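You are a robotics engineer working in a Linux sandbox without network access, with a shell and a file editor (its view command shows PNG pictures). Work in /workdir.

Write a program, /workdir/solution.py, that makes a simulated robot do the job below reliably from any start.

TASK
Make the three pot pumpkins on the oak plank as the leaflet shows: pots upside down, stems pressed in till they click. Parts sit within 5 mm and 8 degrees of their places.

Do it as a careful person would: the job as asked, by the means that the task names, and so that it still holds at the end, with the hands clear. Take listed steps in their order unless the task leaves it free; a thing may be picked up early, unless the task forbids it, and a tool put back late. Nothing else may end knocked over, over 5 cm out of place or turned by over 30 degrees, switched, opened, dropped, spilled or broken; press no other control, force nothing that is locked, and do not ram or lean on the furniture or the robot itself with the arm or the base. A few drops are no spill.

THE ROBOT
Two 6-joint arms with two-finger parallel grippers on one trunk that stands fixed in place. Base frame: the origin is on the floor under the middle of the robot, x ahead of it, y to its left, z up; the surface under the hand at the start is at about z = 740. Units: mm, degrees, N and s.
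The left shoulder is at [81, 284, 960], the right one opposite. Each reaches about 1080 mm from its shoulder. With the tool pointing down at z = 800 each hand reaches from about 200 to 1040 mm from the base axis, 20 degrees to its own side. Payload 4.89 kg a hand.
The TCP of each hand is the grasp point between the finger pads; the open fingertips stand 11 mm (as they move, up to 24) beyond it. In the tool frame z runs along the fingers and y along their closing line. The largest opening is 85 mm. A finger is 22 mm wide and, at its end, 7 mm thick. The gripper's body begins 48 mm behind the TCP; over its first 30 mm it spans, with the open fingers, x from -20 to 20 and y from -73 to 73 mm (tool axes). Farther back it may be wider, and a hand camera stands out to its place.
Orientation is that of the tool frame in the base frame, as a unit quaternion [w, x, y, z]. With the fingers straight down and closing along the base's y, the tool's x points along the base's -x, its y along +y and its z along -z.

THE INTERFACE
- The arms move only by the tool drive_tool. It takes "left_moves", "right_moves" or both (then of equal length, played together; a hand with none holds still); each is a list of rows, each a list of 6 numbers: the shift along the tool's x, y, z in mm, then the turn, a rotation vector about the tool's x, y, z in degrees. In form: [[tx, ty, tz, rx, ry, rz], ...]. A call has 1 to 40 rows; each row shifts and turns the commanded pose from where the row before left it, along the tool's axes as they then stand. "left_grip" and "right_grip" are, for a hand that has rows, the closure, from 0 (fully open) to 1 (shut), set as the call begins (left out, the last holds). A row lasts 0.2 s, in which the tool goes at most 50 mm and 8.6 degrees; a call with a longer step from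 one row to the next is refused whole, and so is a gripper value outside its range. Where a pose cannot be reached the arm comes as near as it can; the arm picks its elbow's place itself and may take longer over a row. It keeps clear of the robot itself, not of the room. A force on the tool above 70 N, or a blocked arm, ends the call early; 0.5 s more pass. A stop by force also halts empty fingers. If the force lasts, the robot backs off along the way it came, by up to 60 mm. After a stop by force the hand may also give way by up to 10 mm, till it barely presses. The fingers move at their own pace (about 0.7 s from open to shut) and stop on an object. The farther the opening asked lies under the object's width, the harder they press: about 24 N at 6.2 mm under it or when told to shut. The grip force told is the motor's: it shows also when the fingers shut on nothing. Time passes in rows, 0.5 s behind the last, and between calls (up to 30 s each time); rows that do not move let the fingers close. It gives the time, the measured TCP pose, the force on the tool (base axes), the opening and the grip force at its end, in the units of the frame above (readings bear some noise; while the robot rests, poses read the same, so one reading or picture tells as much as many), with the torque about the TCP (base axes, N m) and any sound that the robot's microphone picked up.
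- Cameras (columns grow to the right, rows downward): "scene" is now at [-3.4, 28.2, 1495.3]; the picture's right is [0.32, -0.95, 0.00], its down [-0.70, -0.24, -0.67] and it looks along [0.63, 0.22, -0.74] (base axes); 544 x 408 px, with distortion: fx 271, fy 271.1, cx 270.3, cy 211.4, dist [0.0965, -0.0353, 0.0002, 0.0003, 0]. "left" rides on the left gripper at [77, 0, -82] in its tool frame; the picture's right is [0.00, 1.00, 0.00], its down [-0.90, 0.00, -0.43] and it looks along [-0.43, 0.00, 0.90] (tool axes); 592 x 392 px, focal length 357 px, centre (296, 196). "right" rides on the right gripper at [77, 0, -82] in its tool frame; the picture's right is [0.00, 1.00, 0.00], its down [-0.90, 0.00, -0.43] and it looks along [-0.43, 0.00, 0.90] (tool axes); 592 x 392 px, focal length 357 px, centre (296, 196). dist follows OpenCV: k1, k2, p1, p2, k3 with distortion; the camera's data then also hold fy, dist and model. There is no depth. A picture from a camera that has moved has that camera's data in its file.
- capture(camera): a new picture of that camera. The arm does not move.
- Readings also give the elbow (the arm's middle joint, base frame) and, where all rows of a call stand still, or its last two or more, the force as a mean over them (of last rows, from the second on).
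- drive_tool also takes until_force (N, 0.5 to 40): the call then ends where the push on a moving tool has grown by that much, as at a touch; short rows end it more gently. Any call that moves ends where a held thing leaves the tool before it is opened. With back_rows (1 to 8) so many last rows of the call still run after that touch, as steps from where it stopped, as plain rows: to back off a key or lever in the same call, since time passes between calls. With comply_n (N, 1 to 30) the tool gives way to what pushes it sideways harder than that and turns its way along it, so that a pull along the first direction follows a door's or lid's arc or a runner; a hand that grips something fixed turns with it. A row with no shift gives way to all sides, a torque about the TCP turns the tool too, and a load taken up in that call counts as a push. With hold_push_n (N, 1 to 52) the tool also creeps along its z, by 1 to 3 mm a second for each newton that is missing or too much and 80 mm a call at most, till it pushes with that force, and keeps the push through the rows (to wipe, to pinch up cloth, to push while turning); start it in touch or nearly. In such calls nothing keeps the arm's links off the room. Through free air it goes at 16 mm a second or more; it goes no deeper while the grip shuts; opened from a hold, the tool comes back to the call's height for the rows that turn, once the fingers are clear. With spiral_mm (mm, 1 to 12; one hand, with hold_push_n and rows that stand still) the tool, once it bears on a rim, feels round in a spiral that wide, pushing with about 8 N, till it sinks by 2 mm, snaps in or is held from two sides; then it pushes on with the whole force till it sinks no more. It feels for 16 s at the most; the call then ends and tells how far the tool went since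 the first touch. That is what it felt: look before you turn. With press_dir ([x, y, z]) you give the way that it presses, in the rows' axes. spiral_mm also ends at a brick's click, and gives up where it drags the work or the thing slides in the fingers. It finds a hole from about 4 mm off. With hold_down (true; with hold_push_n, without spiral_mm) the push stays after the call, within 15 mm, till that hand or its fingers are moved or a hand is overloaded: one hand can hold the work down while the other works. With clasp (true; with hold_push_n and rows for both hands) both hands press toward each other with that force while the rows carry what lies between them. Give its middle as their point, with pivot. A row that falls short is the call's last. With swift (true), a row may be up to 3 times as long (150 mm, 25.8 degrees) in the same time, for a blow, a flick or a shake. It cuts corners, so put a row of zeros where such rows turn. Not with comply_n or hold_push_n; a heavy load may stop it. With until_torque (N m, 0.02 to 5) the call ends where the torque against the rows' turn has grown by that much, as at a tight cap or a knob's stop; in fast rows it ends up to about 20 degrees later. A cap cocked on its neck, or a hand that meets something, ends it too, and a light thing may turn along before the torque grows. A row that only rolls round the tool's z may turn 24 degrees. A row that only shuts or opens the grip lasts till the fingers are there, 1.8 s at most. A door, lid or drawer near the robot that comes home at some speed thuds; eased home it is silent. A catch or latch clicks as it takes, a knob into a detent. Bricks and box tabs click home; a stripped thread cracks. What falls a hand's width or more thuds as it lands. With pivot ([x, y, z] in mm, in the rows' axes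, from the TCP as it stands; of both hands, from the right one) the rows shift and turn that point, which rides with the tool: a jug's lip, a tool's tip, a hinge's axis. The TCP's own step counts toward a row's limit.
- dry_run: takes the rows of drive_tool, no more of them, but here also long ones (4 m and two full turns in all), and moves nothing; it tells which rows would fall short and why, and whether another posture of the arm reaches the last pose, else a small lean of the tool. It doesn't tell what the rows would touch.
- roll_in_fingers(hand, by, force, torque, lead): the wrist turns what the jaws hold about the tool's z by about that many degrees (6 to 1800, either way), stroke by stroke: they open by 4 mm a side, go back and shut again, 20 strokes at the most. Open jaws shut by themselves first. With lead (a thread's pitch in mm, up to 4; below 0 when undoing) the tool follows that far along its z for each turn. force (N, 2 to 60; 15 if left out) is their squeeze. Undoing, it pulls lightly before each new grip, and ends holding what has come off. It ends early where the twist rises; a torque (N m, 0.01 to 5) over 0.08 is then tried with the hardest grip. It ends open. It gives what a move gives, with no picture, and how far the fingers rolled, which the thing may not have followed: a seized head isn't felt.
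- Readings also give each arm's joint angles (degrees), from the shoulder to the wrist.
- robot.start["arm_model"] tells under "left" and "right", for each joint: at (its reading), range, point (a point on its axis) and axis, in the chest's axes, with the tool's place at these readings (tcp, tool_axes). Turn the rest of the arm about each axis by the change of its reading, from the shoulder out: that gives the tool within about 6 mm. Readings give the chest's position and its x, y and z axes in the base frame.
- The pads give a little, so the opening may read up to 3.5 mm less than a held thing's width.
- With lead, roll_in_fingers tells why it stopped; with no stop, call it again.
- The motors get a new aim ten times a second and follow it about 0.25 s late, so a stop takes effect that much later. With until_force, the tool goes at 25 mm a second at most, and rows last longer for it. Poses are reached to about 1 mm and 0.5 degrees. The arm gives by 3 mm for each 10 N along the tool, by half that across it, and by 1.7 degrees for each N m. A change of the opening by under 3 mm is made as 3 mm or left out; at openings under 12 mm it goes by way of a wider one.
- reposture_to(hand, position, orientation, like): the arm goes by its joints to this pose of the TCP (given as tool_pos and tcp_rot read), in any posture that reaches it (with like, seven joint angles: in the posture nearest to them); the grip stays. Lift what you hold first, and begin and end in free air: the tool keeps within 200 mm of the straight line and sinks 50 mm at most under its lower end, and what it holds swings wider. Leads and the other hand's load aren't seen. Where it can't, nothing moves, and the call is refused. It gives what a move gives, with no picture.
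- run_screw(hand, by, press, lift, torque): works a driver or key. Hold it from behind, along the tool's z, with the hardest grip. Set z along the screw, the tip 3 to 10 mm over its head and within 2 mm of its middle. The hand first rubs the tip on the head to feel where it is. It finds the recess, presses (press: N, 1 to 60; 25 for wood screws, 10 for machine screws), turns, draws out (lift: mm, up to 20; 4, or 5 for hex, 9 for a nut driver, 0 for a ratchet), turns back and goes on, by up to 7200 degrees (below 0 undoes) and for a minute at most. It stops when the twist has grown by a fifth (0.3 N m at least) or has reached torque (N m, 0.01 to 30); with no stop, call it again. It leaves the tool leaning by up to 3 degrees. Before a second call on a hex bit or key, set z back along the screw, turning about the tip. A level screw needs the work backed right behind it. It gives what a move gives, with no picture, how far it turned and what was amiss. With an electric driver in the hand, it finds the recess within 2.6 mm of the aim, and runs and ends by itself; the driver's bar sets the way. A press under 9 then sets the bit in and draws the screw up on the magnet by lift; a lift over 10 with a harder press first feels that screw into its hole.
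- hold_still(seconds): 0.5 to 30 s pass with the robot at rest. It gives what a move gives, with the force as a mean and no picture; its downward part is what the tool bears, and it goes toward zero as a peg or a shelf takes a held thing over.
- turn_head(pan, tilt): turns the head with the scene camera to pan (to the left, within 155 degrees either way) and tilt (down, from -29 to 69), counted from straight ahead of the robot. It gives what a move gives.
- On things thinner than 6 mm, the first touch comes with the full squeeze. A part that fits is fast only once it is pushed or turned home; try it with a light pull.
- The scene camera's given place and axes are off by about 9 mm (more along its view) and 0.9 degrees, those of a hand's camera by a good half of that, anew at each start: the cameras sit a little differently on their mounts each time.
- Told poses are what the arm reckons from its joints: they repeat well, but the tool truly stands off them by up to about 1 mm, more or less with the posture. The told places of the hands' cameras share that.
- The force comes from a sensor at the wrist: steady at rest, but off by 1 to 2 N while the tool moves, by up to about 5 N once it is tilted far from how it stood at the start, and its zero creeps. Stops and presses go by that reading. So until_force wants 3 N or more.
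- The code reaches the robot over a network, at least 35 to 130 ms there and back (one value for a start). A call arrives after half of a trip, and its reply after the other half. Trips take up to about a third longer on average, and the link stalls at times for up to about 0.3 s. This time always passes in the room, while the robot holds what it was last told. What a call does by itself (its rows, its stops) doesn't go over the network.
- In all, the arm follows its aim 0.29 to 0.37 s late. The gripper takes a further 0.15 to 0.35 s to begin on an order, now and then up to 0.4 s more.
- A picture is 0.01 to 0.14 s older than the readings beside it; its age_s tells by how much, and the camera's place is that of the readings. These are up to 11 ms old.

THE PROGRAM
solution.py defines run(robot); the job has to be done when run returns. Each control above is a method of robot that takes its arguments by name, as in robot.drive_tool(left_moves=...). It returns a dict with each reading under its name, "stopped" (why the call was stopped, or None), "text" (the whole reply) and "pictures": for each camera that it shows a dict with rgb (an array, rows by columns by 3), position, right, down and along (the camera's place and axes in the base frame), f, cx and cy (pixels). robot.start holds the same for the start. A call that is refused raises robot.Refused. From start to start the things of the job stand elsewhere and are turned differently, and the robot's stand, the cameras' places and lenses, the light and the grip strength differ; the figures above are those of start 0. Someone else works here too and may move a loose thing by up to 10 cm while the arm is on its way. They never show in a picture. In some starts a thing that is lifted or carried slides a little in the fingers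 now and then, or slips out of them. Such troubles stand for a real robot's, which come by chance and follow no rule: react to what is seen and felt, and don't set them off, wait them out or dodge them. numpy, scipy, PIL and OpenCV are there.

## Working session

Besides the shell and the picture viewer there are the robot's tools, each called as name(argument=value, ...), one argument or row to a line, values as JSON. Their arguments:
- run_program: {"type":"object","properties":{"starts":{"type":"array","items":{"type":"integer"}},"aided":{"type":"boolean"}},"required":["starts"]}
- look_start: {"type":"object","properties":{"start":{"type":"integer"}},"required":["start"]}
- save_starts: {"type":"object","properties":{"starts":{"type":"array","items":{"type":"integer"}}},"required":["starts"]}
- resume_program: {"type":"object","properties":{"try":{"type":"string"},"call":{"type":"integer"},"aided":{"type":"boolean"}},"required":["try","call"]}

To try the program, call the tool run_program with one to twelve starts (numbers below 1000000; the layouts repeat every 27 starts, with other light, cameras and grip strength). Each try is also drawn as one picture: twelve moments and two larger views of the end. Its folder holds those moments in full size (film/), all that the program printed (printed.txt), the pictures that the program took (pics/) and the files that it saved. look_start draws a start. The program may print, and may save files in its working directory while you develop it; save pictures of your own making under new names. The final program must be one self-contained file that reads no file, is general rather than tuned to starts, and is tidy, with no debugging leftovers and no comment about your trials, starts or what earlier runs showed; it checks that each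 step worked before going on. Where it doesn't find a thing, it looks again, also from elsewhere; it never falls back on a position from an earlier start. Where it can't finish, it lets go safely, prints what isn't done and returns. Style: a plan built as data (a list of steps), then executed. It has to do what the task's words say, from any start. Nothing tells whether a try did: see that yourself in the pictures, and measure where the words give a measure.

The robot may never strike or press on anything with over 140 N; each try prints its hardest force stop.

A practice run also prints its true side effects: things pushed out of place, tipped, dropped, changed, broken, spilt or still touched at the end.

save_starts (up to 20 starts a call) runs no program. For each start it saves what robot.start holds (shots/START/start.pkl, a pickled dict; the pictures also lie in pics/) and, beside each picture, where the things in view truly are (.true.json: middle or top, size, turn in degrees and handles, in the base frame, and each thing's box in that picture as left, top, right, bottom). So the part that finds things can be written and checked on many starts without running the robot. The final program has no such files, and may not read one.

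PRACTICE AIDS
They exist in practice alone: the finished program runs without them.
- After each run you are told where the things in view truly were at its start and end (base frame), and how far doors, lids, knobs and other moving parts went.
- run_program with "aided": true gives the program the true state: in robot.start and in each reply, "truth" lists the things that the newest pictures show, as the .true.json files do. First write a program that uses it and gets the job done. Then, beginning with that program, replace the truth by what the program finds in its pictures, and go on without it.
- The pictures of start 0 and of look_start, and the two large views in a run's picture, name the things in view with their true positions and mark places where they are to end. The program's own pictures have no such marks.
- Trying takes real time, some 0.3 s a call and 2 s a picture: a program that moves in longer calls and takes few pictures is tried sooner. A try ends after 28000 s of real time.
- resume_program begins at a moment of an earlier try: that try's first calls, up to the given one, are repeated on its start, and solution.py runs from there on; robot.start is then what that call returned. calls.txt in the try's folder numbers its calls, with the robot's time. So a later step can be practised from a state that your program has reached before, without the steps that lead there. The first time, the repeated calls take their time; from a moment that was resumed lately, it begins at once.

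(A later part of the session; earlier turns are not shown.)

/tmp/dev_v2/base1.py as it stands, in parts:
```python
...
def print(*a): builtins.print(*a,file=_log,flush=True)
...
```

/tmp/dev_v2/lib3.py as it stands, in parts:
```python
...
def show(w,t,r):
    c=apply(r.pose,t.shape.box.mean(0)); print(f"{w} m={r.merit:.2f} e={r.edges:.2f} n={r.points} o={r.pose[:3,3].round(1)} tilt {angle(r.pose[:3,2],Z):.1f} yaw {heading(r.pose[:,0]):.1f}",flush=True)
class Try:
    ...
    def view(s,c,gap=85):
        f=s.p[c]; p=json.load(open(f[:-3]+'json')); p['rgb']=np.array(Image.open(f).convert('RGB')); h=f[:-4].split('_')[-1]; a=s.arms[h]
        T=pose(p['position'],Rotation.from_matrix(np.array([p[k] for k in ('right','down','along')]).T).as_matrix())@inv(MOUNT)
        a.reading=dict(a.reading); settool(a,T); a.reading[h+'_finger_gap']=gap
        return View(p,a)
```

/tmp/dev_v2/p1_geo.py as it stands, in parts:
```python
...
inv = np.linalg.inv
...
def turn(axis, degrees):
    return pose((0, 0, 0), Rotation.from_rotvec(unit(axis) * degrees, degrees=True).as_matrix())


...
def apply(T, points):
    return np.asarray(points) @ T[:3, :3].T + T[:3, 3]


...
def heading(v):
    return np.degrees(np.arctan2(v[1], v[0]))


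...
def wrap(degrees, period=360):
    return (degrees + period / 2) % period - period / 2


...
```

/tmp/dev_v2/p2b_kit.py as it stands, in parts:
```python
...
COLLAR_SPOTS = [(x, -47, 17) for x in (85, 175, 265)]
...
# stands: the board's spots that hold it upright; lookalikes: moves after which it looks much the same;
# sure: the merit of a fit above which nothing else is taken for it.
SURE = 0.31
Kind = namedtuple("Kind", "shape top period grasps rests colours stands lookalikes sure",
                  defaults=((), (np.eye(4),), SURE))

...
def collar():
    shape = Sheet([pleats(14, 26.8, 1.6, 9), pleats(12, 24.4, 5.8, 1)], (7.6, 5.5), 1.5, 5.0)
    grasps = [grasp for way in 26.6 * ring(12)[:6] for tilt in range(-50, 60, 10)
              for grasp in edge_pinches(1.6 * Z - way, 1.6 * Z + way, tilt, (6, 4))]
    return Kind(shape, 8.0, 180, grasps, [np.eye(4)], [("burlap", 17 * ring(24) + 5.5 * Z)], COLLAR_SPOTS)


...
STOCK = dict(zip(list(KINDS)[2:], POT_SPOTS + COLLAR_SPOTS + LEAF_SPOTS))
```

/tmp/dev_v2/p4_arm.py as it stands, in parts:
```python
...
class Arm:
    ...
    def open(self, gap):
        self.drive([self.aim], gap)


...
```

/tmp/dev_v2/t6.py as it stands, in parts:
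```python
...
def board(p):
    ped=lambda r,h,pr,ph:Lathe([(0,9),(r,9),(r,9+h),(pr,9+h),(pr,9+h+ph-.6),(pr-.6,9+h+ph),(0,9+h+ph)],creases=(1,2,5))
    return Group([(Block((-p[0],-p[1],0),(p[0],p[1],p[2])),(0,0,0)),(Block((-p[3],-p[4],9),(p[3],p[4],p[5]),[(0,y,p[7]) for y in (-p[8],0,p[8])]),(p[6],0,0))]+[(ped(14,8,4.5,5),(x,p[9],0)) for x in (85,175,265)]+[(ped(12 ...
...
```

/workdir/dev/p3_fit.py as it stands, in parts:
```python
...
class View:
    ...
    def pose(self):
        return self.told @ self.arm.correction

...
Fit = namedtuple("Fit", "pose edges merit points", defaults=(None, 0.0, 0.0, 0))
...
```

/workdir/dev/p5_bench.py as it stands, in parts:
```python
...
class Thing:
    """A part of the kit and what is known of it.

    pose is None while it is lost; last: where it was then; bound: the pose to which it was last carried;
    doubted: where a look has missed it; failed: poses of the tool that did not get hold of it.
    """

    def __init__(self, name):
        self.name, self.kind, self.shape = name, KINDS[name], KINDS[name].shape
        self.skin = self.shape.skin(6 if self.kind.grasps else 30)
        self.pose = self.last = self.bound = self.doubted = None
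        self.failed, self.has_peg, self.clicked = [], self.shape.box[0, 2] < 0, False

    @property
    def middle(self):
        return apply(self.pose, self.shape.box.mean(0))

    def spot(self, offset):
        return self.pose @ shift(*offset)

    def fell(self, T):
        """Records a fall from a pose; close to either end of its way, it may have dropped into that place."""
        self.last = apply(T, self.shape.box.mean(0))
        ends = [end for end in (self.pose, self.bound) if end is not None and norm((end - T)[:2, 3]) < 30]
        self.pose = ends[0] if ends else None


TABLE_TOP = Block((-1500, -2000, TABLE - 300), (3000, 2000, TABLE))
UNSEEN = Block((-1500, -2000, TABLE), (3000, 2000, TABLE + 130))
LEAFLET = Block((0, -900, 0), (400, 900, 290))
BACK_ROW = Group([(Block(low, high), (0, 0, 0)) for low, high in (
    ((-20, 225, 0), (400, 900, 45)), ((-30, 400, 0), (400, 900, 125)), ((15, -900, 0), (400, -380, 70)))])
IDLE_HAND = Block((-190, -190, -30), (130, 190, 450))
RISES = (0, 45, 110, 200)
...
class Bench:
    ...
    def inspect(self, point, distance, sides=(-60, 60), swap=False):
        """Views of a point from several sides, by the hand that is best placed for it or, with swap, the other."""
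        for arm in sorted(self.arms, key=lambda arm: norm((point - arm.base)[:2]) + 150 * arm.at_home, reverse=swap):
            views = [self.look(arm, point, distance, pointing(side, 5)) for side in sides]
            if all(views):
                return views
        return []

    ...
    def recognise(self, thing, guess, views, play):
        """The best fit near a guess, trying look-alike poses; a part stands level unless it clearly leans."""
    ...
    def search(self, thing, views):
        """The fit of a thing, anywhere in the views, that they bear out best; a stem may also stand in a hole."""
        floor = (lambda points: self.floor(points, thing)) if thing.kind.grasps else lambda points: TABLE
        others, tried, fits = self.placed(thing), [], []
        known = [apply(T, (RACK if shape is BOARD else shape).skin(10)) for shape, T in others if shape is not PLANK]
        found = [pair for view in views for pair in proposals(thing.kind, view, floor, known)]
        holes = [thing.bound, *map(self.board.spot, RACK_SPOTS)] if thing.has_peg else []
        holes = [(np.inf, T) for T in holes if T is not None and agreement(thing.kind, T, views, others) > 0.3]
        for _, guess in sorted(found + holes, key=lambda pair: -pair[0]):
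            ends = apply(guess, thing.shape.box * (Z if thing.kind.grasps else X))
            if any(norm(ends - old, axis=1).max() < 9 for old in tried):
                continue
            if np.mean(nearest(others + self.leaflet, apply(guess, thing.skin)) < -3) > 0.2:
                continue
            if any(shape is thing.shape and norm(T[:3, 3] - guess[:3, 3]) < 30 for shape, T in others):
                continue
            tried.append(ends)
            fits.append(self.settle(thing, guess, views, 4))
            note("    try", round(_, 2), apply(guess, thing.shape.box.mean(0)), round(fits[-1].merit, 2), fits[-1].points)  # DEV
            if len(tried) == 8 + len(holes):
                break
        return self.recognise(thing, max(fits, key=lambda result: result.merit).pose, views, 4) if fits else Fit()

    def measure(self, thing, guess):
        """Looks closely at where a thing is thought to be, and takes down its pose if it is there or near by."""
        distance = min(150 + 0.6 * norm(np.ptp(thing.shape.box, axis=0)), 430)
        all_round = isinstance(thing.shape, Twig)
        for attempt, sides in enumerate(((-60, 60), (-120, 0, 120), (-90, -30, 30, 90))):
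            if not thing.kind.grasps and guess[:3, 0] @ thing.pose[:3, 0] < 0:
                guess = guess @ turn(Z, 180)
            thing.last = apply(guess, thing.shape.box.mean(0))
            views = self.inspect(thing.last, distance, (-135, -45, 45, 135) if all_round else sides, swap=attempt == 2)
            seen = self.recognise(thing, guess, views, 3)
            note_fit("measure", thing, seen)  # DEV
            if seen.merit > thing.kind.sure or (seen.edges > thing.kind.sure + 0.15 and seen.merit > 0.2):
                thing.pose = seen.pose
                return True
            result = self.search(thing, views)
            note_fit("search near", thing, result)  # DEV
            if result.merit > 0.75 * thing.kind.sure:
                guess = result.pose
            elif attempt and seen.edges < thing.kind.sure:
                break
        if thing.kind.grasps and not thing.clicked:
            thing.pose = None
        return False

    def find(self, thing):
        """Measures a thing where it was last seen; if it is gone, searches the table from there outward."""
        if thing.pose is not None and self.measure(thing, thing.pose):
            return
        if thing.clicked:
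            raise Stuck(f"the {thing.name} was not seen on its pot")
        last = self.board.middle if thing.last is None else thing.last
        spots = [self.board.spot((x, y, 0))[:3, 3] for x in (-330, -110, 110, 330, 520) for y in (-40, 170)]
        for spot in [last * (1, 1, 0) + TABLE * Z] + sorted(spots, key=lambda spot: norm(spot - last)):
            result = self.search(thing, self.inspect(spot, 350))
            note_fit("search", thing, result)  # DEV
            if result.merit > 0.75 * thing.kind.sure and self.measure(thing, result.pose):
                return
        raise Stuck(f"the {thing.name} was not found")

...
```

```bash
cd /workdir && cat dev/lib2.py; sed -n 1420,1833p solution.py
```

```text
import glob,os
PARTS_=sorted(os.path.basename(f)[:-3] for f in glob.glob('/workdir/dev/p[1-9]*.py')); exec(open('/workdir/dev/lib.py').read())
def note(*a): print(*a)
TN={'oak display plank':'plank','pumpkin parts board':'board','large pumpkin pot':'large pot','middle pumpkin pot':'middle pot','little pumpkin pot':'little pot','green maple leaf':'green leaf','yellow maple leaf':'yellow leaf','red maple leaf':'red leaf','birch twig stem':'birch stem','cork stem':'cork stem','green knob stem':'knob stem'}
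class DA:
    def __init__(s,name): s.name=name; s.correction=np.eye(4); s.gap=85; s.held=None; s.cast=None
import re
@lru_cache(maxsize=None)
def logpos(d):
    out={}; last={}
    for l in open(d+'/log.txt'):
        m=re.match(r'  d\d+ t=\S+ (\w) n=\d+ to \[(.*?)\] err \[(.*?)\]',l)
        if m: last[m[1]]=np.array(m[2].split(),float)+np.array(m[3].split(),float)
        m=re.match(r'  v(\d+) ',l)
        if m: out[int(m[1])]=dict(last)
    return out
def toolof(d,n,o):
    if 'tool' in o: return o['tool']
    p=o['picture']; T=pose(p['position'],Rotation.from_matrix(np.array([p[k] for k in ('right','down','along')]).T).as_matrix())@inv(MOUNT)
    q=logpos(d).get(n,{}).get(o['arm'][0])
    if q is not None: T[:3,3]=q
    return T
@lru_cache(maxsize=None)
def castof(d,h):
    for f in sorted(glob.glob(d+'/v*.pkl')):
        o=pickle.load(open(f,'rb'))
        if o['arm']==h:
            if 'cast' in o: return o['cast']
            a=DA(h); a.tool=np.eye(4); View(o['picture'],a); return a.cast
def loadrun(d,sel=None):
    arms={h:DA(h) for h in ('left','right')}; V={}
    for h in arms: arms[h].cast=castof(d,h)
    for f in sorted(glob.glob(d+'/v*.pkl')):
        n=int(f[-7:-4])
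        if sel is not None and n not in sel: continue
        o=pickle.load(open(f,'rb')); a=arms[o['arm']]; a.gap=o['gap']; a.correction=o['correction']; a.tool=toolof(d,n,o); v=View(o['picture'],a); v.o=o; v.n=n; V[n]=v
    if os.path.exists(d+'/he.pkl'):
        for h,c in pickle.load(open(d+'/he.pkl','rb')).items(): arms[h].correction=c
    return (list(V.values()) if sel is None else V),arms
def truth(V):
    out={}
    for v in V:
        for t in v.o['truth'] or []:
            if t['name'] in TN: out[TN[t['name']]]=t
    return out
SURV=sorted(glob.glob('/workdir/runs/010_*'))
def restore(d,n=-1):
    f=sorted(glob.glob(d+'/v*.pkl'))[n]; o=pickle.load(open(f,'rb')); st=int(d.split('start')[1])
    class R: start=pickle.load(open(f'shots/{st%27}/start.pkl','rb'))
    b=Bench(R)
    for k,T in o['poses'].items(): b.things[k].pose=T
    if b.plank.pose is not None: b.fence()
    for a in b.arms: a.aim=a.home; a.cast=castof(d,a.name)
    arm=b.arms[o['arm']=='right']; arm.correction=o['correction']; arm.reading=dict(arm.reading); arm.reading[arm.name+'_finger_gap']=o['gap']
    T=toolof(d,int(f[-7:-4]),o); arm.aim=T
    q=Rotation.from_matrix(T[:3,:3]).as_quat(); arm.reading[arm.name+'_tool_pos']=T[:3,3]; arm.reading[arm.name+'_tcp_rot']=[q[3],*q[:3]]
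    v=View(o['picture'],arm); v.o=o
    if o['held']: arm.held=b.things[o['held']]; arm.grip=o['grip']; arm.grasp=Grasp(inv(arm.grip),o['gap']+1,min(o['gap']+17,85),0)
    return b,arm,v
def settool(arm,T):
    q=Rotation.from_matrix(T[:3,:3]).as_quat(); arm.reading[arm.name+'_tool_pos']=T[:3,3]; arm.reading[arm.name+'_tcp_rot']=[q[3],*q[:3]]; arm.aim=T

        def leg_from(totals):
            picks = totals[:, None, None] + costs
            places = (picks.min(0) + extra + costs).reshape(len(costs), -1)
            sides, grasps = np.unravel_index(places.argmin(1), costs.shape[1:])
            return places.min(1), np.c_[picks.argmin(0)[sides, grasps], stations, sides, grasps]

        totals, legs, winner = np.where(stations == 0, 0, np.inf), [], (np.inf, None)
        while len(legs) < 4 and totals.min() + self.leg_cost < winner[0]:
            ends, last = leg_from(totals + self.may_finish)
            chain = [last[(ends + self.endings).argmin()]]
            for earlier in legs[::-1]:
                chain.insert(0, earlier[chain[0][0]])
            winner = min(winner, ((ends + self.endings).min(), chain), key=lambda pair: pair[0])
            totals, earlier = leg_from(totals)
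            totals[0] = np.inf
            totals[np.isfinite(self.endings)] = np.inf
            legs.append(earlier)
        return winner[1]

    def first_leg(self):
        """The first leg of the cheapest chain whose nodes have all been checked; None if there is no chain."""
        costs = self.costs.min(-1)
        while chain := self.cheapest(costs):
            nodes = [(station, side, grasp, self.costs[station, side, grasp].argmin())
                     for pick, place, side, grasp in chain for station in (pick, place)]
            fresh = [node for node in nodes if node not in self.checked]
            if not fresh:
                return self.leg(*nodes[:2])
            for node in fresh:
                self.checked.add(node)
                self.costs[node] = self.prices[node] + crowding(self.room(node))
                costs[node[:3]] = self.costs[node[:3]].min()
        return None

    def leg(self, pick, place):
        first, second, grasp = self.tool(pick), self.tool(place), self.grasps[pick[2]]
        return Leg(self.bench.arms[pick[1]], grasp, first, second, second @ inv(first) @ self.thing.pose,
                   self.endings[place[0]] < np.inf, grasp.cost < AWKWARD and self.room(pick) > TIGHT)


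def next_leg(bench, thing, goals):
    """The first leg toward a goal, or None; awkward grasps come into question only where the handy ones lack room."""
    held = any(arm.held is thing for arm in bench.arms)
    for dearest in (AWKWARD, np.inf):
        leg = Planner(bench, thing, goals, (grasp for grasp in thing.kind.grasps if grasp.cost < dearest)).first_leg()
        if leg and (held or leg.easy):
            break
    return leg


def plan_drag(bench, thing):
    """An arm, a pose with its shut fingertips on a part, and the shift that draws the part toward open ground.

    The hand goes in among the tools beside the plank only where nothing else will do; None if even that fails.
    """
    others = bench.placed(thing) + bench.surroundings
    points = apply(shift(z=2.5) @ thing.pose, thing.skin)
    halo = points + 25 * unit((points - thing.middle) * (1, 1, 0))

    def hindrance(way):
        return (10 * np.mean(nearest(others, np.linspace(points, points + way, 5)) < 0)
                + np.mean(nearest(others, halo + way) < 0))

    top = shift(*thing.middle[:2], *bench.floor(thing.middle[None]))
    for ignored, way in itertools.product((None, BACK_ROW), sorted(50 * ring(16), key=hindrance)[:5]):
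        for tilt, azimuth, arm in itertools.product((0, -20, 20, -40, 40, -55, 55), range(0, 360, 30), bench.arms):
            tool = top @ pointing(azimuth, tilt) @ shift(z=-fingertip(0))
            tools = np.array([shift(*(t * way + rise * Z)) @ tool for t in (0, 0.5, 1) for rise in (4, HOVER)])
            solids = [(shape, T) for shape, T in bench.obstacles(arm, thing) if shape is not ignored]
            if arm.strain(tools).max() < 1 and arm.room(tools, 0, solids).min() > 1:
                return arm, tool, way
    return None


# ---------------------------------------------------------------- handling

CLEAR = 0.36
HARDEST_PUSH = 33.0


class Handler:
    """Picks, carries and places single parts, checking each move by sight and touch."""

    def __init__(self, bench):
        self.bench = bench

    def confirm(self, thing, view):
        """Checks in one view that a thing is still where it was, and refines its pose.

        A doubt is not raised twice for one place: the thing has been measured there again in between.
        """
        result = self.bench.settle(thing, thing.pose, [view], 1.5, spin=1.5)
        if result.points < 25:
            return True
        if result.edges > CLEAR and norm(result.pose[:3, 3] - thing.pose[:3, 3]) < 5:
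            thing.pose = result.pose
            return True
        before, thing.doubted = thing.doubted, thing.middle
        return before is not None and norm(before - thing.middle) < 2.5

    def check_hold(self, arm, view, may_turn=True):
        """Measures how the part sits in the fingers; gives how far it has moved.

        It may have slid down between the pads, a twig may have rolled, and with may_turn the pads may have turned it.
        """
        thing, before = arm.held, arm.grip
        pinch, down = shift(z=fingertip(arm.grasp.width) - 5), unit(-view.tool[2, :3] * (1, 0, 1))
        turns = [turn(Z, 5), turn(Z, -5)] + [turn(before[:3, 2], a) for a in (-15, 15) if thing.kind.period == 360]
        slides = [shift(*(far * down + aside * np.cross(Y, down))) @ turn(Y, swing)
                  for far, aside, swing in itertools.product((0, 6, 12, 19, 26), (0, -6, 6), (0, -18, 18))]

        def moved(moves):
            return [view.tool @ pinch @ move @ inv(pinch) @ before for move in moves]

        def rolled(T):
            """A twig's poses after a roll, as far as its knot would show it."""
            rolls = [T @ turn(Z, roll) for roll in range(-48, 49, 12) if roll and isinstance(thing.shape, Twig)]
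            return [R for R in rolls if view.sees(apply(R @ thing.shape.knot[1], [Z]), [(thing.shape, R)])[0]]

        def tried(guess):
            return self.bench.judge(thing, guess, [view], (2, 1, 2, 2.5, 6, 4), view.tool[:3, :3], 6)

        def worth(other):
            return other.edges * min(other.points / (0.7 * unmoved.points + 1), 1)

        def bettered(result, guesses, margin):
            other = max(map(tried, guesses), key=worth, default=result)
            return other if worth(other) > margin * result.edges else result

        result = unmoved = tried(view.tool @ before)
        if may_turn and result.edges < 1.8 * CLEAR:
            result = bettered(result, moved(turns), 1.1)
        if result.edges < 1.5 * CLEAR:
            result = bettered(result, moved(slides) + rolled(result.pose), 1.3)
        result = bettered(result, rolled(result.pose), 1.2)
        if result.edges > CLEAR and result.points > 15:
            arm.grip = inv(view.tool) @ result.pose
        change = untwist(inv(before) @ arm.grip)
        return norm(change[:3]) + 0.5 * norm(change[3:])

    def withdraw(self, arm, opening):
        """Opens the fingers and takes the hand back along them."""
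        arm.held = None
        arm.open(opening)
        arm.slide(arm.aim @ shift(z=-STAND_OFF), 8)

    def pick(self, thing, leg):
        """Looks at a part from close by, grips it and lifts it."""
        bench, arm, grasp = self.bench, leg.arm, leg.grasp
        relative = inv(thing.pose) @ leg.pick
        thing.failed.append(leg.pick)
        bench.travel(arm, leg.pick @ shift(z=-STAND_OFF), WIDEST)
        if not self.confirm(thing, bench.capture(arm)):
            raise Mishap(f"the {thing.name} is not where it was")
        tool = thing.pose @ relative
        arm.slide(tool @ shift(z=-STAND_OFF + 2), gap=grasp.opening)
        arm.open(grasp.opening)
        near = tool @ shift(z=-9)
        reached = (arm.drive(np.r_[straight(arm.aim, near, 9)[1:], straight(near, tool, 5)[1:]], until_force=6)
                   or norm(arm.tool[:3, 3] - tool[:3, 3]) < 2)
        if reached:
            arm.open(0)
        if not reached or not -5 < arm.gap - grasp.width < 4:
            self.withdraw(arm, min(grasp.opening + 4, WIDEST))
            raise Mishap(f"the fingers missed the {thing.name}")
        arm.held, arm.grasp = thing, grasp._replace(width=min(arm.gap + 1, WIDEST))
        arm.grip = inv(arm.tool) @ thing.pose
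        arm.grip[1, 3] = inv(relative)[1, 3]
        arm.slide(shift(z=HOVER) @ arm.aim, 6)
        if self.check_hold(arm, bench.capture(arm)) > HOVER / 2 and not isinstance(thing.shape, Sheet):
            raise Mishap(f"the {thing.name} stayed behind as the hand rose")
        thing.failed.pop()

    def drag(self, thing, arm, tool, way):
        """Draws a part that cannot be gripped where it lies into the open, under the shut fingertips."""
        self.bench.travel(arm, shift(z=HOVER) @ tool, 0)
        arm.slide(shift(z=-8) @ tool, 3, until_force=4)
        arm.slide(shift(*way) @ arm.aim, 3, hold_push_n=5)
        arm.aim = arm.tool
        arm.slide(shift(z=HOVER) @ arm.aim, 6)
        thing.pose, thing.failed = shift(*way) @ thing.pose, []

    def hover(self, leg, support):
        """Brings the held part over its target and looks at both; gives the target, or None if the part has slid.

        It comes to the plank from the front, not across what has been built.
        """
        bench, arm, before = self.bench, leg.arm, support.pose
        arm.held.bound = leg.target
        above = shift(z=HOVER) @ leg.place
        front = shift(*-110 * bench.behind[:3, 0]) @ above
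        if support is not bench.board and norm((arm.aim - above)[:2, 3]) > 130 and bench.is_open(arm, front, arm.gap):
            with suppress(Stuck):
                bench.travel(arm, front)
        bench.travel(arm, above)
        view = bench.capture(arm)
        if self.check_hold(arm, view, may_turn=not arm.held.has_peg) > 4:
            return None
        if not self.confirm(support, view) and support is not bench.board:
            raise Mishap(f"the {support.name} is not where it was")
        moved = support.pose @ inv(before) @ leg.target
        return pose(moved[:3, 3], leg.target[:3, :3])

    def lower(self, arm, target, beyond, allowed, fasten=lambda arm: True):
        """Lowers the held part to its target and a little beyond, till it touches, and fastens it there.

        It may stop allowed mm short; a peg that stops higher or does not go home tries round about its hole.
        """
        thing = arm.held
        pegged = thing.has_peg and is_level(target, 15)
        free = max(8.0, 3 - thing.shape.box[0, 2])
        heights = np.r_[np.arange(HOVER - 5, free, -4.0), np.linspace(free, -beyond, int((free + beyond) / 1.2) + 1)]
        for aside in [0 * Z, *2.8 * ring(6)[[0, 3, 1, 4, 2, 5] if pegged else []]]:
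            tool = shift(*aside) @ target @ inv(arm.grip)
            arm.slide(shift(z=HOVER - 2) @ tool, 6)
            arm.aim = arm.tool
            if not arm.is_at(shift(z=HOVER - 2) @ tool):
                raise Mishap(f"the {thing.name} did not get over its place")
            arm.drive([shift(z=height) @ tool for height in heights], until_force=4.5)
            height = (arm.tool - tool)[2, 3]
            if height < allowed and fasten(arm):
                thing.pose = target
                return self.withdraw(arm, arm.grasp.opening)
            arm.slide(shift(z=HOVER - height) @ arm.aim, 6)
        raise Mishap(f"the {thing.name} met something on its way down")

    def push(self, arm):
        """Pushes the held stem down harder and harder till it clicks, then eases off; tells whether it clicked.

        A twig gets a last look first, as its turn cannot be mended after the click.
        """
        thing, before, touch, slack = arm.held, arm.grip, arm.tool[2, 3], (arm.aim - arm.tool)[2, 3]
        if isinstance(thing.shape, Twig) and not thing.clicked:
            self.check_hold(arm, self.bench.capture(arm), may_turn=False)
            if abs(heading((inv(before) @ arm.grip)[:, 0])) > 5:
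                arm.slide(shift(z=HOVER) @ arm.aim, 6)
                raise Mishap(f"the {thing.name} rolled in the fingers")
        for _ in range(12):
            if thing.clicked or norm(arm.force) > HARDEST_PUSH or touch - arm.tool[2, 3] > 7:
                break
            arm.slide(shift(z=-2.5) @ arm.aim, 0.9)
        arm.slide(shift(z=slack - (arm.aim - arm.tool)[2, 3]) @ arm.aim, 3)
        return thing.clicked

    def set_down(self, arm, target):
        beyond, allowed = (0.5, 3.5) if isinstance(arm.held.shape, Sheet) else (2.0, 5.3)
        self.lower(arm, target, beyond, allowed if is_level(target, 15) else 8.0)

    def press_home(self, arm, target):
        self.lower(arm, target, 0.0, 7.5, self.push)

    def let_go(self):
        """Lowers whatever a hand still holds till it touches, and releases it."""
        for arm in self.bench.arms:
            if thing := arm.held:
                height = apply(arm.tool @ arm.grip, thing.skin)[:, 2].min() - TABLE
                with suppress(Mishap):
                    arm.slide(shift(z=-height) @ arm.aim, 3, until_force=4.5)
                thing.pose = arm.tool @ arm.grip
                self.withdraw(arm, arm.grasp.opening)

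    def deliver(self, thing, goals, support, finish):
        """Takes a held part to a goal and finishes it there, or else sets it down on the board.

        The first goal is where the part comes to rest; from the others it drops there.
        """
        for _ in range(5):
            try:
                leg = next_leg(self.bench, thing, goals)
                if leg is None:
                    raise Stuck(f"the {thing.name} cannot be put down from this grasp")
                last = bool(leg.last and goals)
                target = self.hover(leg, support if last else self.bench.board)
                if target is not None:
                    (finish if last else self.set_down)(leg.arm, target)
                    if last:
                        thing.pose[2, 3] = goals[0][0][2, 3]
                    return
            except (Mishap, Stuck):
                if not any(arm.held for arm in self.bench.arms):
                    raise
                goals = []
        self.let_go()


# ---------------------------------------------------------------- the plan

# picture: the leaflet's step; boss: counted from the plank's end with the largest one; turn: against the plank.
Step = namedtuple("Step", "picture action part boss turn", defaults=(0,))

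PLAN = [
    Step(2, "set_down", "large pot", 0),
    Step(2, "set_down", "middle pot", 1),
    Step(2, "set_down", "little pot", 2),
    Step(3, "set_down", "first collar", 0),
    Step(3, "set_down", "second collar", 1),
    Step(3, "set_down", "third collar", 2),
    Step(4, "set_down", "green leaf", 0, turn=150),
    Step(4, "set_down", "yellow leaf", 1, turn=200),
    Step(4, "set_down", "red leaf", 2, turn=165),
    Step(5, "press_home", "birch stem", 0),
    Step(5, "press_home", "cork stem", 1),
    Step(5, "press_home", "knob stem", 2),
]
ATTEMPTS = 10


def beneath(step):
    """The steps whose parts lie under a step's part, from the pot upward."""
    return [other for other in PLAN if other.boss == step.boss and other.picture < step.picture]


class Builder:
    """Carries out the steps of the plan, each till the cameras confirm it."""

    def __init__(self, robot):
        self.bench = Bench(robot)
        self.things, self.handler, self.done = self.bench.things, Handler(self.bench), set()

    def support(self, step):
        """The thing that decides where a part belongs: its pot, or for a pot the plank."""
        return next((self.things[other.part] for other in beneath(step)), self.bench.plank)

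    def goal(self, step):
        height = sum(KINDS[other.part].top for other in beneath(step))
        T = self.bench.plank.spot(BOSS_SPOTS[step.boss]) @ shift(z=height)
        if beneath(step):
            T[:2, 3] = self.support(step).pose[:2, 3]
        return T @ turn(Z, step.turn)

    def sits(self, step, millimetres=2.3, degrees=4.5):
        """Looks at a part afresh; tells whether it is in its place and, if it is a stem, has clicked."""
        thing = self.things[step.part]
        self.bench.find(thing)
        off = inv(self.goal(step)) @ thing.pose
        twisted = abs(wrap(heading(off[:, 0]), thing.kind.period)) if thing.kind.period else 0
        return (norm(off[:2, 3]) < millimetres and abs(off[2, 3]) < millimetres + 0.7
                and max(angle(off[:3, 2], Z), twisted) < degrees and (thing.clicked or step.action == "set_down"))

    def prepare(self, step):
        """Measures what a part goes on, and puts that right first if it has left its place."""
        self.bench.find(self.support(step))
        for other in beneath(step)[-1:]:
            if not self.sits(other, 2.8, 5.5):
                self.done.discard(other)
                self.carry_out(other)

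    def carry_out(self, step, only_easy=False):
        """Moves a part, grasp by grasp, till it sits; with only_easy it leaves a part that is hard to get at."""
        thing, handler = self.things[step.part], self.handler
        drops = (0, 2, 4, 6) if isinstance(thing.shape, Sheet) else (0,)
        self.prepare(step)
        if thing.pose is None or step.action == "press_home":
            self.bench.find(thing)
        for _ in range(ATTEMPTS):
            goals = [(shift(z=drop) @ self.goal(step), 0.4 * drop) for drop in drops]
            leg = next_leg(self.bench, thing, goals)
            if only_easy and not (leg and leg.easy):
                raise Stuck(f"there is too little room round the {thing.name}")
            pull = plan_drag(self.bench, thing) if leg is None or len(thing.failed) > 3 else None
            if not (leg or pull):
                raise Stuck(f"no hand can get at the {thing.name}")
            only_easy, doubted = False, self.support(step).doubted
            try:
                if pull:
                    handler.drag(thing, *pull)
                else:
                    handler.pick(thing, leg)
                    handler.deliver(thing, goals, self.support(step), getattr(handler, step.action))
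            except (Mishap, Stuck):
                handler.let_go()
            if self.support(step).doubted is not doubted:
                self.prepare(step)
            if self.sits(step, *((4.5, 7.5) if thing.clicked else ())):
                self.done.add(step)
                return
            if thing.clicked:
                break
        raise Stuck(f"the {thing.name} did not come to sit in its place")

    def build(self):
        """Goes through the leaflet's pictures in order; within one, a part that is hemmed in waits for the others."""
        for _, steps in itertools.groupby(PLAN, key=lambda step: step.picture):
            steps, troubles = list(steps), {}
            for only_easy, step in itertools.product((True, False, False), steps):
                try:
                    if step not in self.done and not self.things[step.part].clicked:
                        self.carry_out(step, only_easy)
                except (Mishap, Stuck) as trouble:
                    troubles[step] = str(trouble)
            if not self.done.issuperset(steps):
                raise Stuck("; ".join(text for step, text in troubles.items() if step not in self.done))

    def clear_hands(self):
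        self.handler.let_go()
        for arm in self.bench.arms:
            try:
                if not arm.at_home:
                    self.bench.travel(arm, arm.home)
            except Stuck:
                arm.slide(shift(z=120) @ arm.aim, until_force=10)


def run(robot):
    builder = Builder(robot)
    try:
        builder.bench.survey()
        builder.build()
    except (Stuck, Mishap, robot.Refused) as trouble:
        print(f"Stopped: {trouble}.")
    builder.clear_hands()
    left = [step.part for step in PLAN if step not in builder.done]
    print(f"Not done: {', '.join(left)}." if left else "The three pumpkins are made.")
```

```bash
cd /workdir && cat dev/pm.py; for s in 161 162 167; do echo == $s; ls runs/029_start$s/pics/*.png | wc -l; done; python3 dev/pm.py 029 162 190 290 8 0.33
```

```text
# pm.py run start c0 c1 [cols scale] : montage of pictures by call number
import sys,glob,os,json
sys.path.insert(0,'dev'); from mont import *
def pics(d):
    calls=[(int(l.split()[0]),float(l.split()[1])) for l in open(d+'/calls.txt') if 'capture' in l]
    fs=sorted(f for f in glob.glob(d+'/pics/*.png') if not os.path.basename(f).startswith('000'))
    assert len(fs)==len(calls),(len(fs),len(calls))
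    return [(c,t,f) for (c,t),f in zip(calls,fs)]
if __name__=='__main__':
    d=f'runs/{sys.argv[1]}_start{sys.argv[2]}'; a,b=int(sys.argv[3]),int(sys.argv[4])
    sel=[p for p in pics(d) if a<=p[0]<=b]
    for c,t,f in sel: j=json.load(open(f[:-3]+'json')); print(c,t,f.split('/')[-1],j['position'],j['along'])
    mont([f for _,_,f in sel],'/tmp/m.png',int(sys.argv[5]) if len(sys.argv)>5 else 3,float(sys.argv[6]) if len(sys.argv)>6 else 1)
== 161
216
== 162
178
== 167
202
191 517.2 223_left.png [793.9, 370.0, 1017.2] [0.255, -0.4388, -0.8616]
193 521.5 226_left.png [795.1, 187.9, 1017.4] [0.2502, 0.4365, -0.8642]
195 526.1 228_left.png [795.1, 369.5, 1018.1] [0.2513, -0.4398, -0.8622]
197 530.4 230_left.png [793.6, 187.2, 1017.4] [0.2556, 0.4383, -0.8617]
199 534.8 232_left.png [714.0, 94.4, 897.8] [-0.4972, 0.291, -0.8174]
205 545.0 238_left.png [705.8, 100.4, 872.1] [-0.5044, 0.2891, -0.8137]
209 555.0 243_left.png [582.2, 220.4, 936.3] [0.256, -0.4356, -0.863]
211 559.3 245_left.png [582.8, 73.7, 936.7] [0.2511, 0.4333, -0.8656]
213 569.2 247_left.png [695.3, 203.8, 934.0] [-0.2544, -0.4367, -0.8629]
215 573.5 249_left.png [567.5, 130.1, 933.3] [0.5128, 0.0001, -0.8585]
217 577.9 251_left.png [696.3, 56.3, 933.6] [-0.2594, 0.4403, -0.8596]
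219 584.5 254_left.png [578.0, 153.1, 909.5] [0.4177, -0.1268, -0.8997]
225 594.9 260_left.png [579.0, 153.6, 885.9] [0.4153, -0.1192, -0.9019]
228 602.1 263_left.png [766.7, 234.6, 963.5] [0.5085, 0.2589, -0.8212]
230 605.8 265_left.png [765.5, 231.1, 957.7] [0.5226, 0.2953, -0.7998]
236 619.6 272_left.png [803.9, 352.0, 1019.5] [0.2542, -0.4407, -0.8609]
238 623.9 274_left.png [802.9, 204.2, 1019.4] [0.2589, 0.442, -0.8588]
240 628.3 276_left.png [797.8, 255.1, 998.3] [0.2552, -0.4421, -0.8598]
242 632.6 278_left.png [798.5, 82.4, 999.2] [0.2523, 0.4392, -0.8622]
244 637.1 280_left.png [798.8, 255.5, 998.2] [0.2504, -0.4412, -0.8618]
246 641.4 282_left.png [798.7, 82.4, 999.3] [0.2568, 0.4358, -0.8626]
248 644.6 284_left.png [535.4, 5.5, 893.6] [0.504, 0.2939, -0.8122]
254 655.0 291_left.png [545.3, 10.8, 870.1] [0.5055, 0.2871, -0.8137]
257 661.6 294_left.png [768.0, 120.2, 939.9] [0.5033, 0.3087, -0.807]
263 676.2 300_left.png [804.9, 241.4, 1008.2] [0.2589, -0.4317, -0.8641]
265 680.5 302_left.png [805.8, 95.4, 1008.8] [0.253, 0.4372, -0.8631]
267 685.1 304_left.png [802.2, 153.9, 979.9] [0.2519, -0.4433, -0.8603]
269 689.4 307_left.png [801.8, -8.2, 979.9] [0.254, 0.4389, -0.8618]
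271 694.0 309_left.png [801.8, 153.7, 980.7] [0.2548, -0.4395, -0.8614]
273 698.4 311_left.png [802.4, -8.5, 979.7] [0.2536, 0.4398, -0.8615]
275 706.5 313_left.png [701.4, -33.4, 909.5] [-0.4334, -0.004, -0.9012]
281 717.1 319_left.png [700.7, -32.8, 884.4] [-0.4255, 0.0019, -0.9049]
284 722.1 322_left.png [925.1, 75.2, 942.6] [-0.4223, -0.0308, -0.9059]
290 736.3 329_left.png [807.5, 146.0, 995.6] [0.2561, -0.4393, -0.8611]
```

```bash
cd /workdir && python3 dev/pm.py 029 162 199 238 4 0.55 >/dev/null; sed -n 199,212p runs/029_start162/calls.txt
```

```text
199 534.8 s capture
200 536.5 s drive_tool
201 537.5 s drive_tool
202 541.1 s drive_tool
203 543.2 s drive_tool
204 545.0 s drive_tool
205 545.0 s capture
206 547.3 s drive_tool
207 549.0 s drive_tool
208 554.9 s drive_tool
209 555.0 s capture
210 559.2 s drive_tool
211 559.3 s capture
212 569.2 s drive_tool
```

View /tmp/m.png

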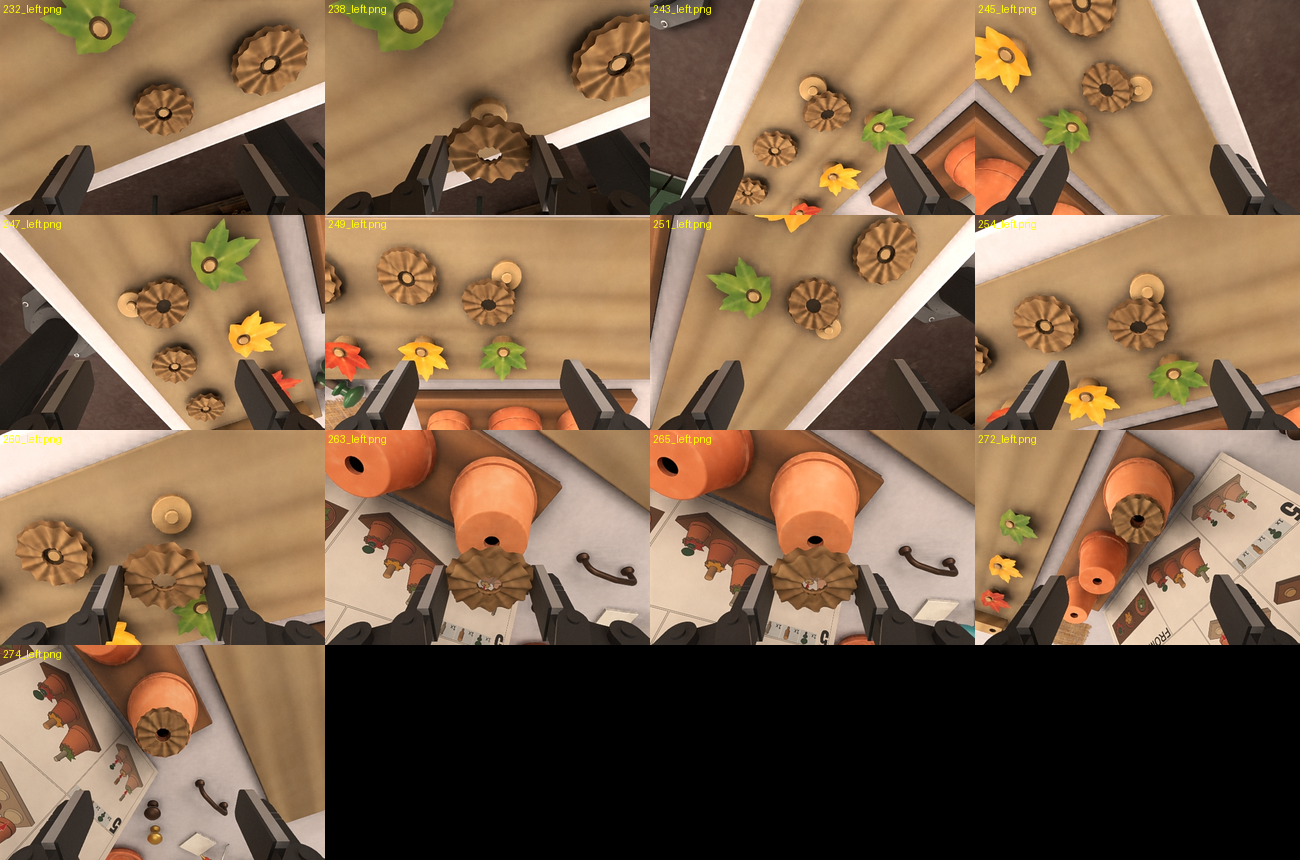

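```bash
cd /workdir && python3 dev/pm.py 029 161 40 350 12 0.22 > /tmp/l161a.txt; cp /tmp/m.png /tmp/m1.png; python3 dev/pm.py 029 161 351 700 12 0.22 > /tmp/l161b.txt; cp /tmp/m.png /tmp/m2.png; wc -l /tmp/l161*.txt
```

```text
   96 /tmp/l161a.txt
  100 /tmp/l161b.txt
  196 total
```

View /tmp/m1.png

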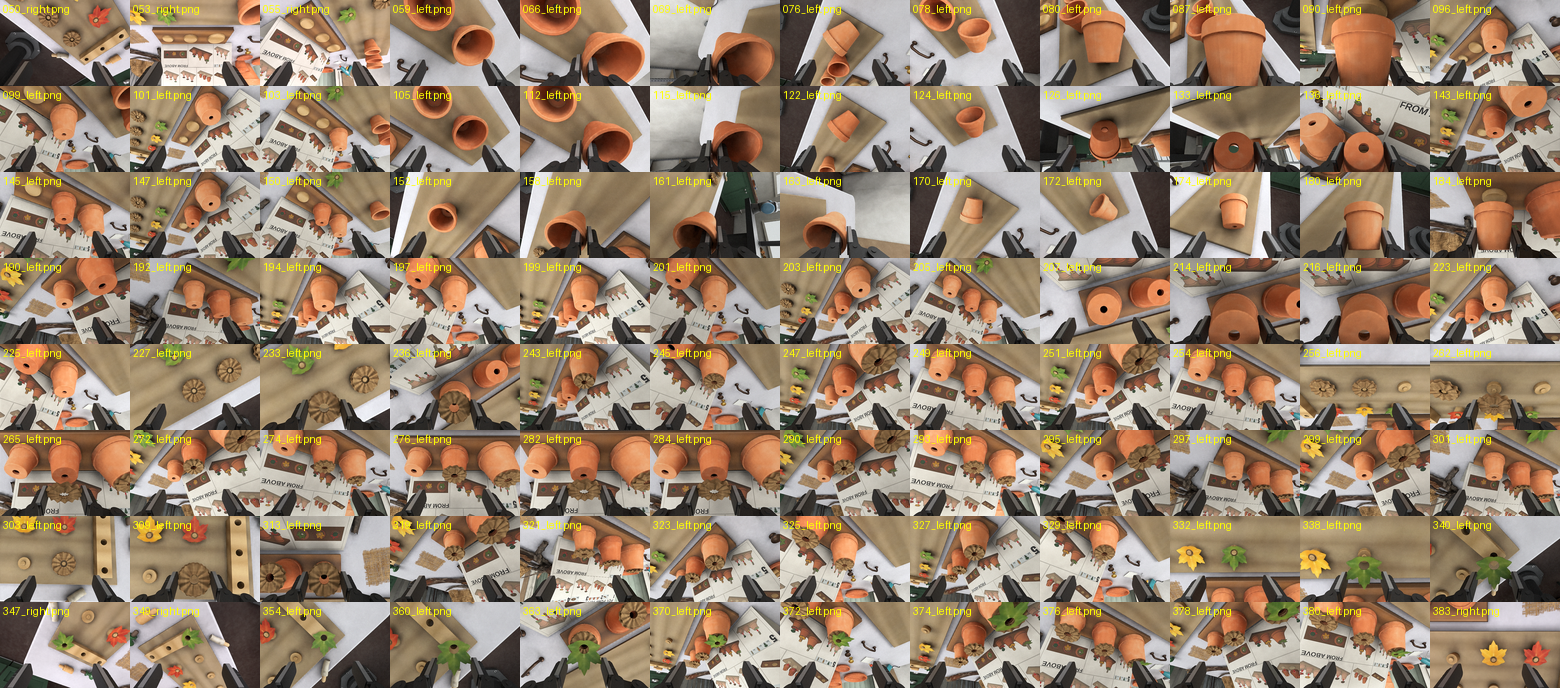

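View /tmp/m2.png

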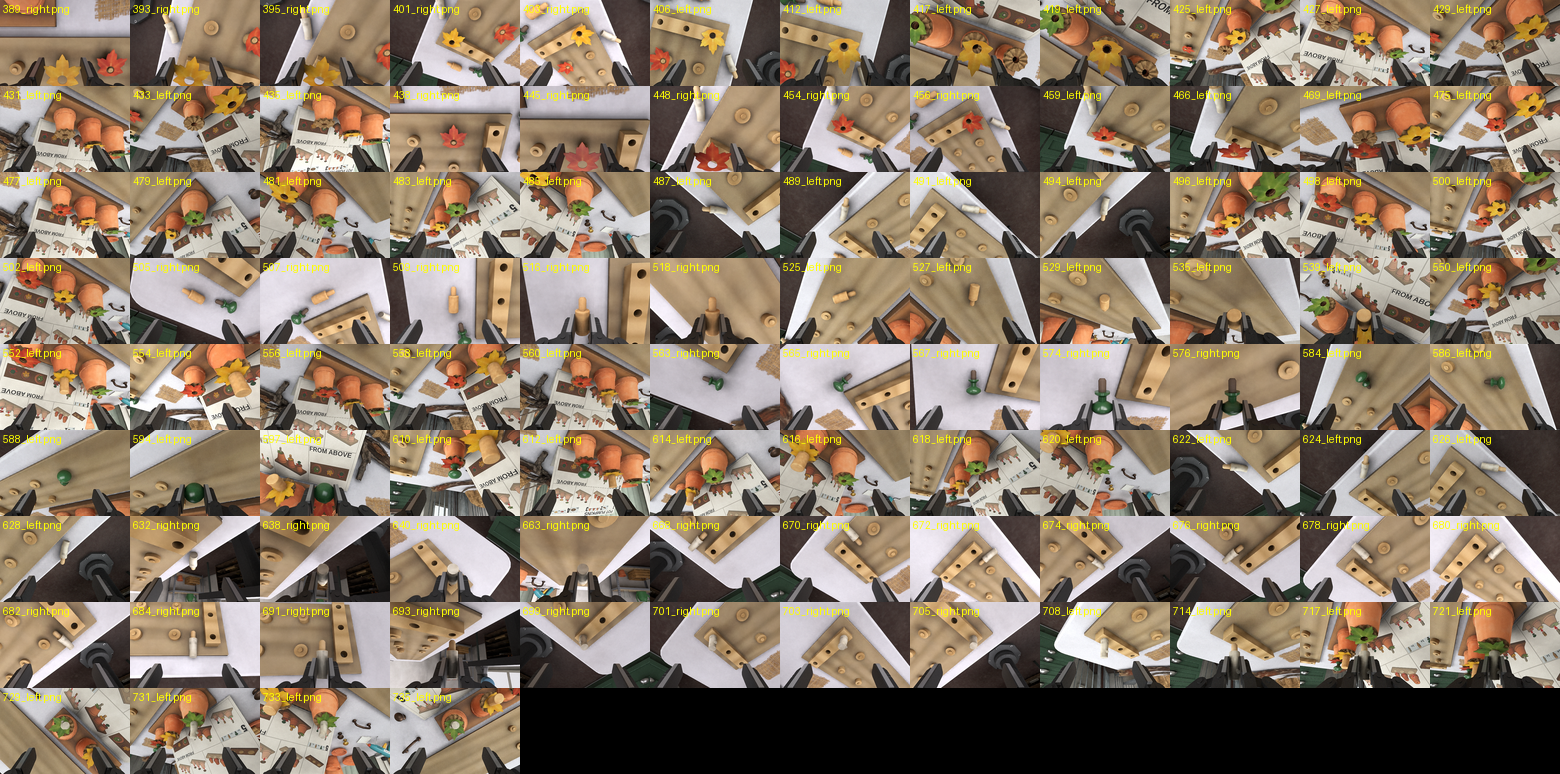

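```bash
cd /workdir && python3 - <<'EOF'
def rep(f,a,b):
    s=open(f).read(); assert s.count(a)==1,(f,a,s.count(a)); open(f,'w').write(s.replace(a,b))
f='dev/p5_bench.py'
rep(f,'last: where it was then;','last: its pose till then;')
rep(f,'''        self.last = apply(T, self.shape.box.mean(0))
''','''        self.last = T
''')
rep(f,'''        self.pose = ends[0] if ends else None
''','''        self.pose = ends[0] if ends else None

    def least_turned(self, T):
        """Of the poses that differ from a given one by whole pleats, the one that is turned least from the last."""
        if not self.kind.pleat or self.last is None:
            return T
        turned = heading((inv(T) @ self.last)[:, 0])
        return T @ turn(Z, turned - wrap(turned, self.kind.pleat))
''')
rep(f,'''            thing.last = apply(guess, thing.shape.box.mean(0))
            views = self.inspect(thing.last, distance,''','''            thing.last, middle = guess, apply(guess, thing.shape.box.mean(0))
            views = self.inspect(middle, distance,''')
rep(f,'''        last = self.board.middle if thing.last is None else thing.last
''','''        last = self.board.middle if thing.last is None else apply(thing.last, thing.shape.box.mean(0))
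''')
rep(f,'''        return self.recognise(thing, max(fits, key=lambda result: result.merit).pose, views, 4) if fits else Fit()
''','''        best = max(fits, key=lambda result: result.merit, default=None)
        return self.recognise(thing, thing.least_turned(best.pose), views, 4) if best else Fit()
''')
f='dev/p2b_kit.py'
rep(f,'''# sure: the merit of a fit above which nothing else is taken for it.
''','''# sure: the merit of a fit above which nothing else is taken for it; pleat: the turn from one pleat to the next.
''')
rep(f,'''lookalikes sure",
                  defaults=((), (np.eye(4),), SURE))''','''lookalikes sure pleat",
                  defaults=((), (np.eye(4),), SURE, 0))''')
rep(f,'''5.5 * Z)], COLLAR_SPOTS)''','''5.5 * Z)], COLLAR_SPOTS, pleat=30)''')
EOF
grep -n "\.last\b" dev/d_notes.py dev/p5_bench.py; sed -n '/def search/,/def survey/p' dev/p5_bench.py
cat > dev/t63.py <<'EOF'
exec(open('/workdir/dev/lib3.py').read())
T=Try('029',162); b=T.b; th=b.things['first collar']
for n,at in STOCK.items():
    if 'pot' not in n: b.things[n].pose=b.board.spot(at)
print('start yaw',heading(th.pose[:,0]))
start=th.pose; th.pose=None
V=[T.view(c) for c in (209,211)]; W=[T.view(c) for c in (213,215,217)]
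for last in (None,start,start@turn(Z,12),start@turn(Z,-12)):
    th.last=last; r=b.search(th,V); show('search',th,r)
    show('  again',th,b.recognise(th,r.pose,W,3))
EOF
OMP_NUM_THREADS=1 python3 dev/t63.py
```

```text
dev/p5_bench.py:14:        self.pose = self.last = self.bound = self.doubted = None
dev/p5_bench.py:26:        self.last = T
dev/p5_bench.py:32:        if not self.kind.pleat or self.last is None:
dev/p5_bench.py:34:        turned = heading((inv(T) @ self.last)[:, 0])
dev/p5_bench.py:259:            thing.last, middle = guess, apply(guess, thing.shape.box.mean(0))
dev/p5_bench.py:282:        last = self.board.middle if thing.last is None else apply(thing.last, thing.shape.box.mean(0))
    def search(self, thing, views):
        """The fit of a thing, anywhere in the views, that they bear out best; a stem may also stand in a hole."""
        floor = (lambda points: self.floor(points, thing)) if thing.kind.grasps else lambda points: TABLE
        others, tried, fits = self.placed(thing), [], []
        known = [apply(T, (RACK if shape is BOARD else shape).skin(10)) for shape, T in others if shape is not PLANK]
        found = [pair for view in views for pair in proposals(thing.kind, view, floor, known)]
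        holes = [thing.bound, *map(self.board.spot, RACK_SPOTS)] if thing.has_peg else []
        holes = [(np.inf, T) for T in holes if T is not None and agreement(thing.kind, T, views, others) > 0.3]
        for _, guess in sorted(found + holes, key=lambda pair: -pair[0]):
            ends = apply(guess, thing.shape.box * (Z if thing.kind.grasps else X))
            if any(norm(ends - old, axis=1).max() < 9 for old in tried):
                continue
            if np.mean(nearest(others + self.leaflet, apply(guess, thing.skin)) < -3) > 0.2:
                continue
            if any(shape is thing.shape and norm(T[:3, 3] - guess[:3, 3]) < 30 for shape, T in others):
                continue
            tried.append(ends)
            fits.append(self.settle(thing, guess, views, 4))
            note("    try", round(_, 2), apply(guess, thing.shape.box.mean(0)), round(fits[-1].merit, 2), fits[-1].points)  # DEV
            if len(tried) == 8 + len(holes):
                break
        best = max(fits, key=lambda result: result.merit, default=None)
        return self.recognise(thing, thing.least_turned(best.pose), views, 4) if best else Fit()

    def measure(self, thing, guess):
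        """Looks closely at where a thing is thought to be, and takes down its pose if it is there or near by."""
        distance = min(150 + 0.6 * norm(np.ptp(thing.shape.box, axis=0)), 430)
        all_round = isinstance(thing.shape, Twig)
        for attempt, sides in enumerate(((-60, 60), (-120, 0, 120), (-90, -30, 30, 90))):
            if not thing.kind.grasps and guess[:3, 0] @ thing.pose[:3, 0] < 0:
                guess = guess @ turn(Z, 180)
            thing.last, middle = guess, apply(guess, thing.shape.box.mean(0))
            views = self.inspect(middle, distance, (-135, -45, 45, 135) if all_round else sides, swap=attempt == 2)
            seen = self.recognise(thing, guess, views, 3)
            note_fit("measure", thing, seen)  # DEV
            if seen.merit > thing.kind.sure or (seen.edges > thing.kind.sure + 0.15 and seen.merit > 0.2):
                thing.pose = seen.pose
                return True
            result = self.search(thing, views)
            note_fit("search near", thing, result)  # DEV
            if result.merit > 0.75 * thing.kind.sure:
                guess = result.pose
            elif attempt and seen.edges < thing.kind.sure:
                break
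        if thing.kind.grasps and not thing.clicked:
            thing.pose = None
        return False

    def find(self, thing):
        """Measures a thing where it was last seen; if it is gone, searches the table from there outward."""
        if thing.pose is not None and self.measure(thing, thing.pose):
            return
        if thing.clicked:
            raise Stuck(f"the {thing.name} was not seen on its pot")
        last = self.board.middle if thing.last is None else apply(thing.last, thing.shape.box.mean(0))
        spots = [self.board.spot((x, y, 0))[:3, 3] for x in (-330, -110, 110, 330, 520) for y in (-40, 170)]
        for spot in [last * (1, 1, 0) + TABLE * Z] + sorted(spots, key=lambda spot: norm(spot - last)):
            result = self.search(thing, self.inspect(spot, 350))
            note_fit("search", thing, result)  # DEV
            if result.merit > 0.75 * thing.kind.sure and self.measure(thing, result.pose):
                return
        raise Stuck(f"the {thing.name} was not found")

    def survey(self):
calib left True [-0.81  0.    0.62 -0.14 -0.08  0.35]
calib right True [-2.57  3.12  0.79  0.4   0.06  0.  ]
start yaw -90.32388725818394
search m=0.55 e=0.56 n=292 o=[652.  130.3 753.6] tilt 10.4 yaw 41.4
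  again m=0.57 e=0.58 n=428 o=[652.1 130.4 753.7] tilt 10.0 yaw 42.1
search m=0.55 e=0.56 n=292 o=[652.  130.4 753.7] tilt 10.3 yaw -79.7
  again m=0.57 e=0.58 n=421 o=[652.1 130.5 753.6] tilt 9.8 yaw -78.9
search m=0.55 e=0.56 n=292 o=[652.  130.4 753.7] tilt 10.3 yaw -79.7
  again m=0.57 e=0.58 n=421 o=[652.1 130.5 753.6] tilt 9.8 yaw -78.9
search m=0.55 e=0.56 n=294 o=[652.  130.4 753.7] tilt 10.3 yaw -109.1
  again m=0.57 e=0.58 n=424 o=[652.1 130.4 753.7] tilt 10.0 yaw -108.6
```

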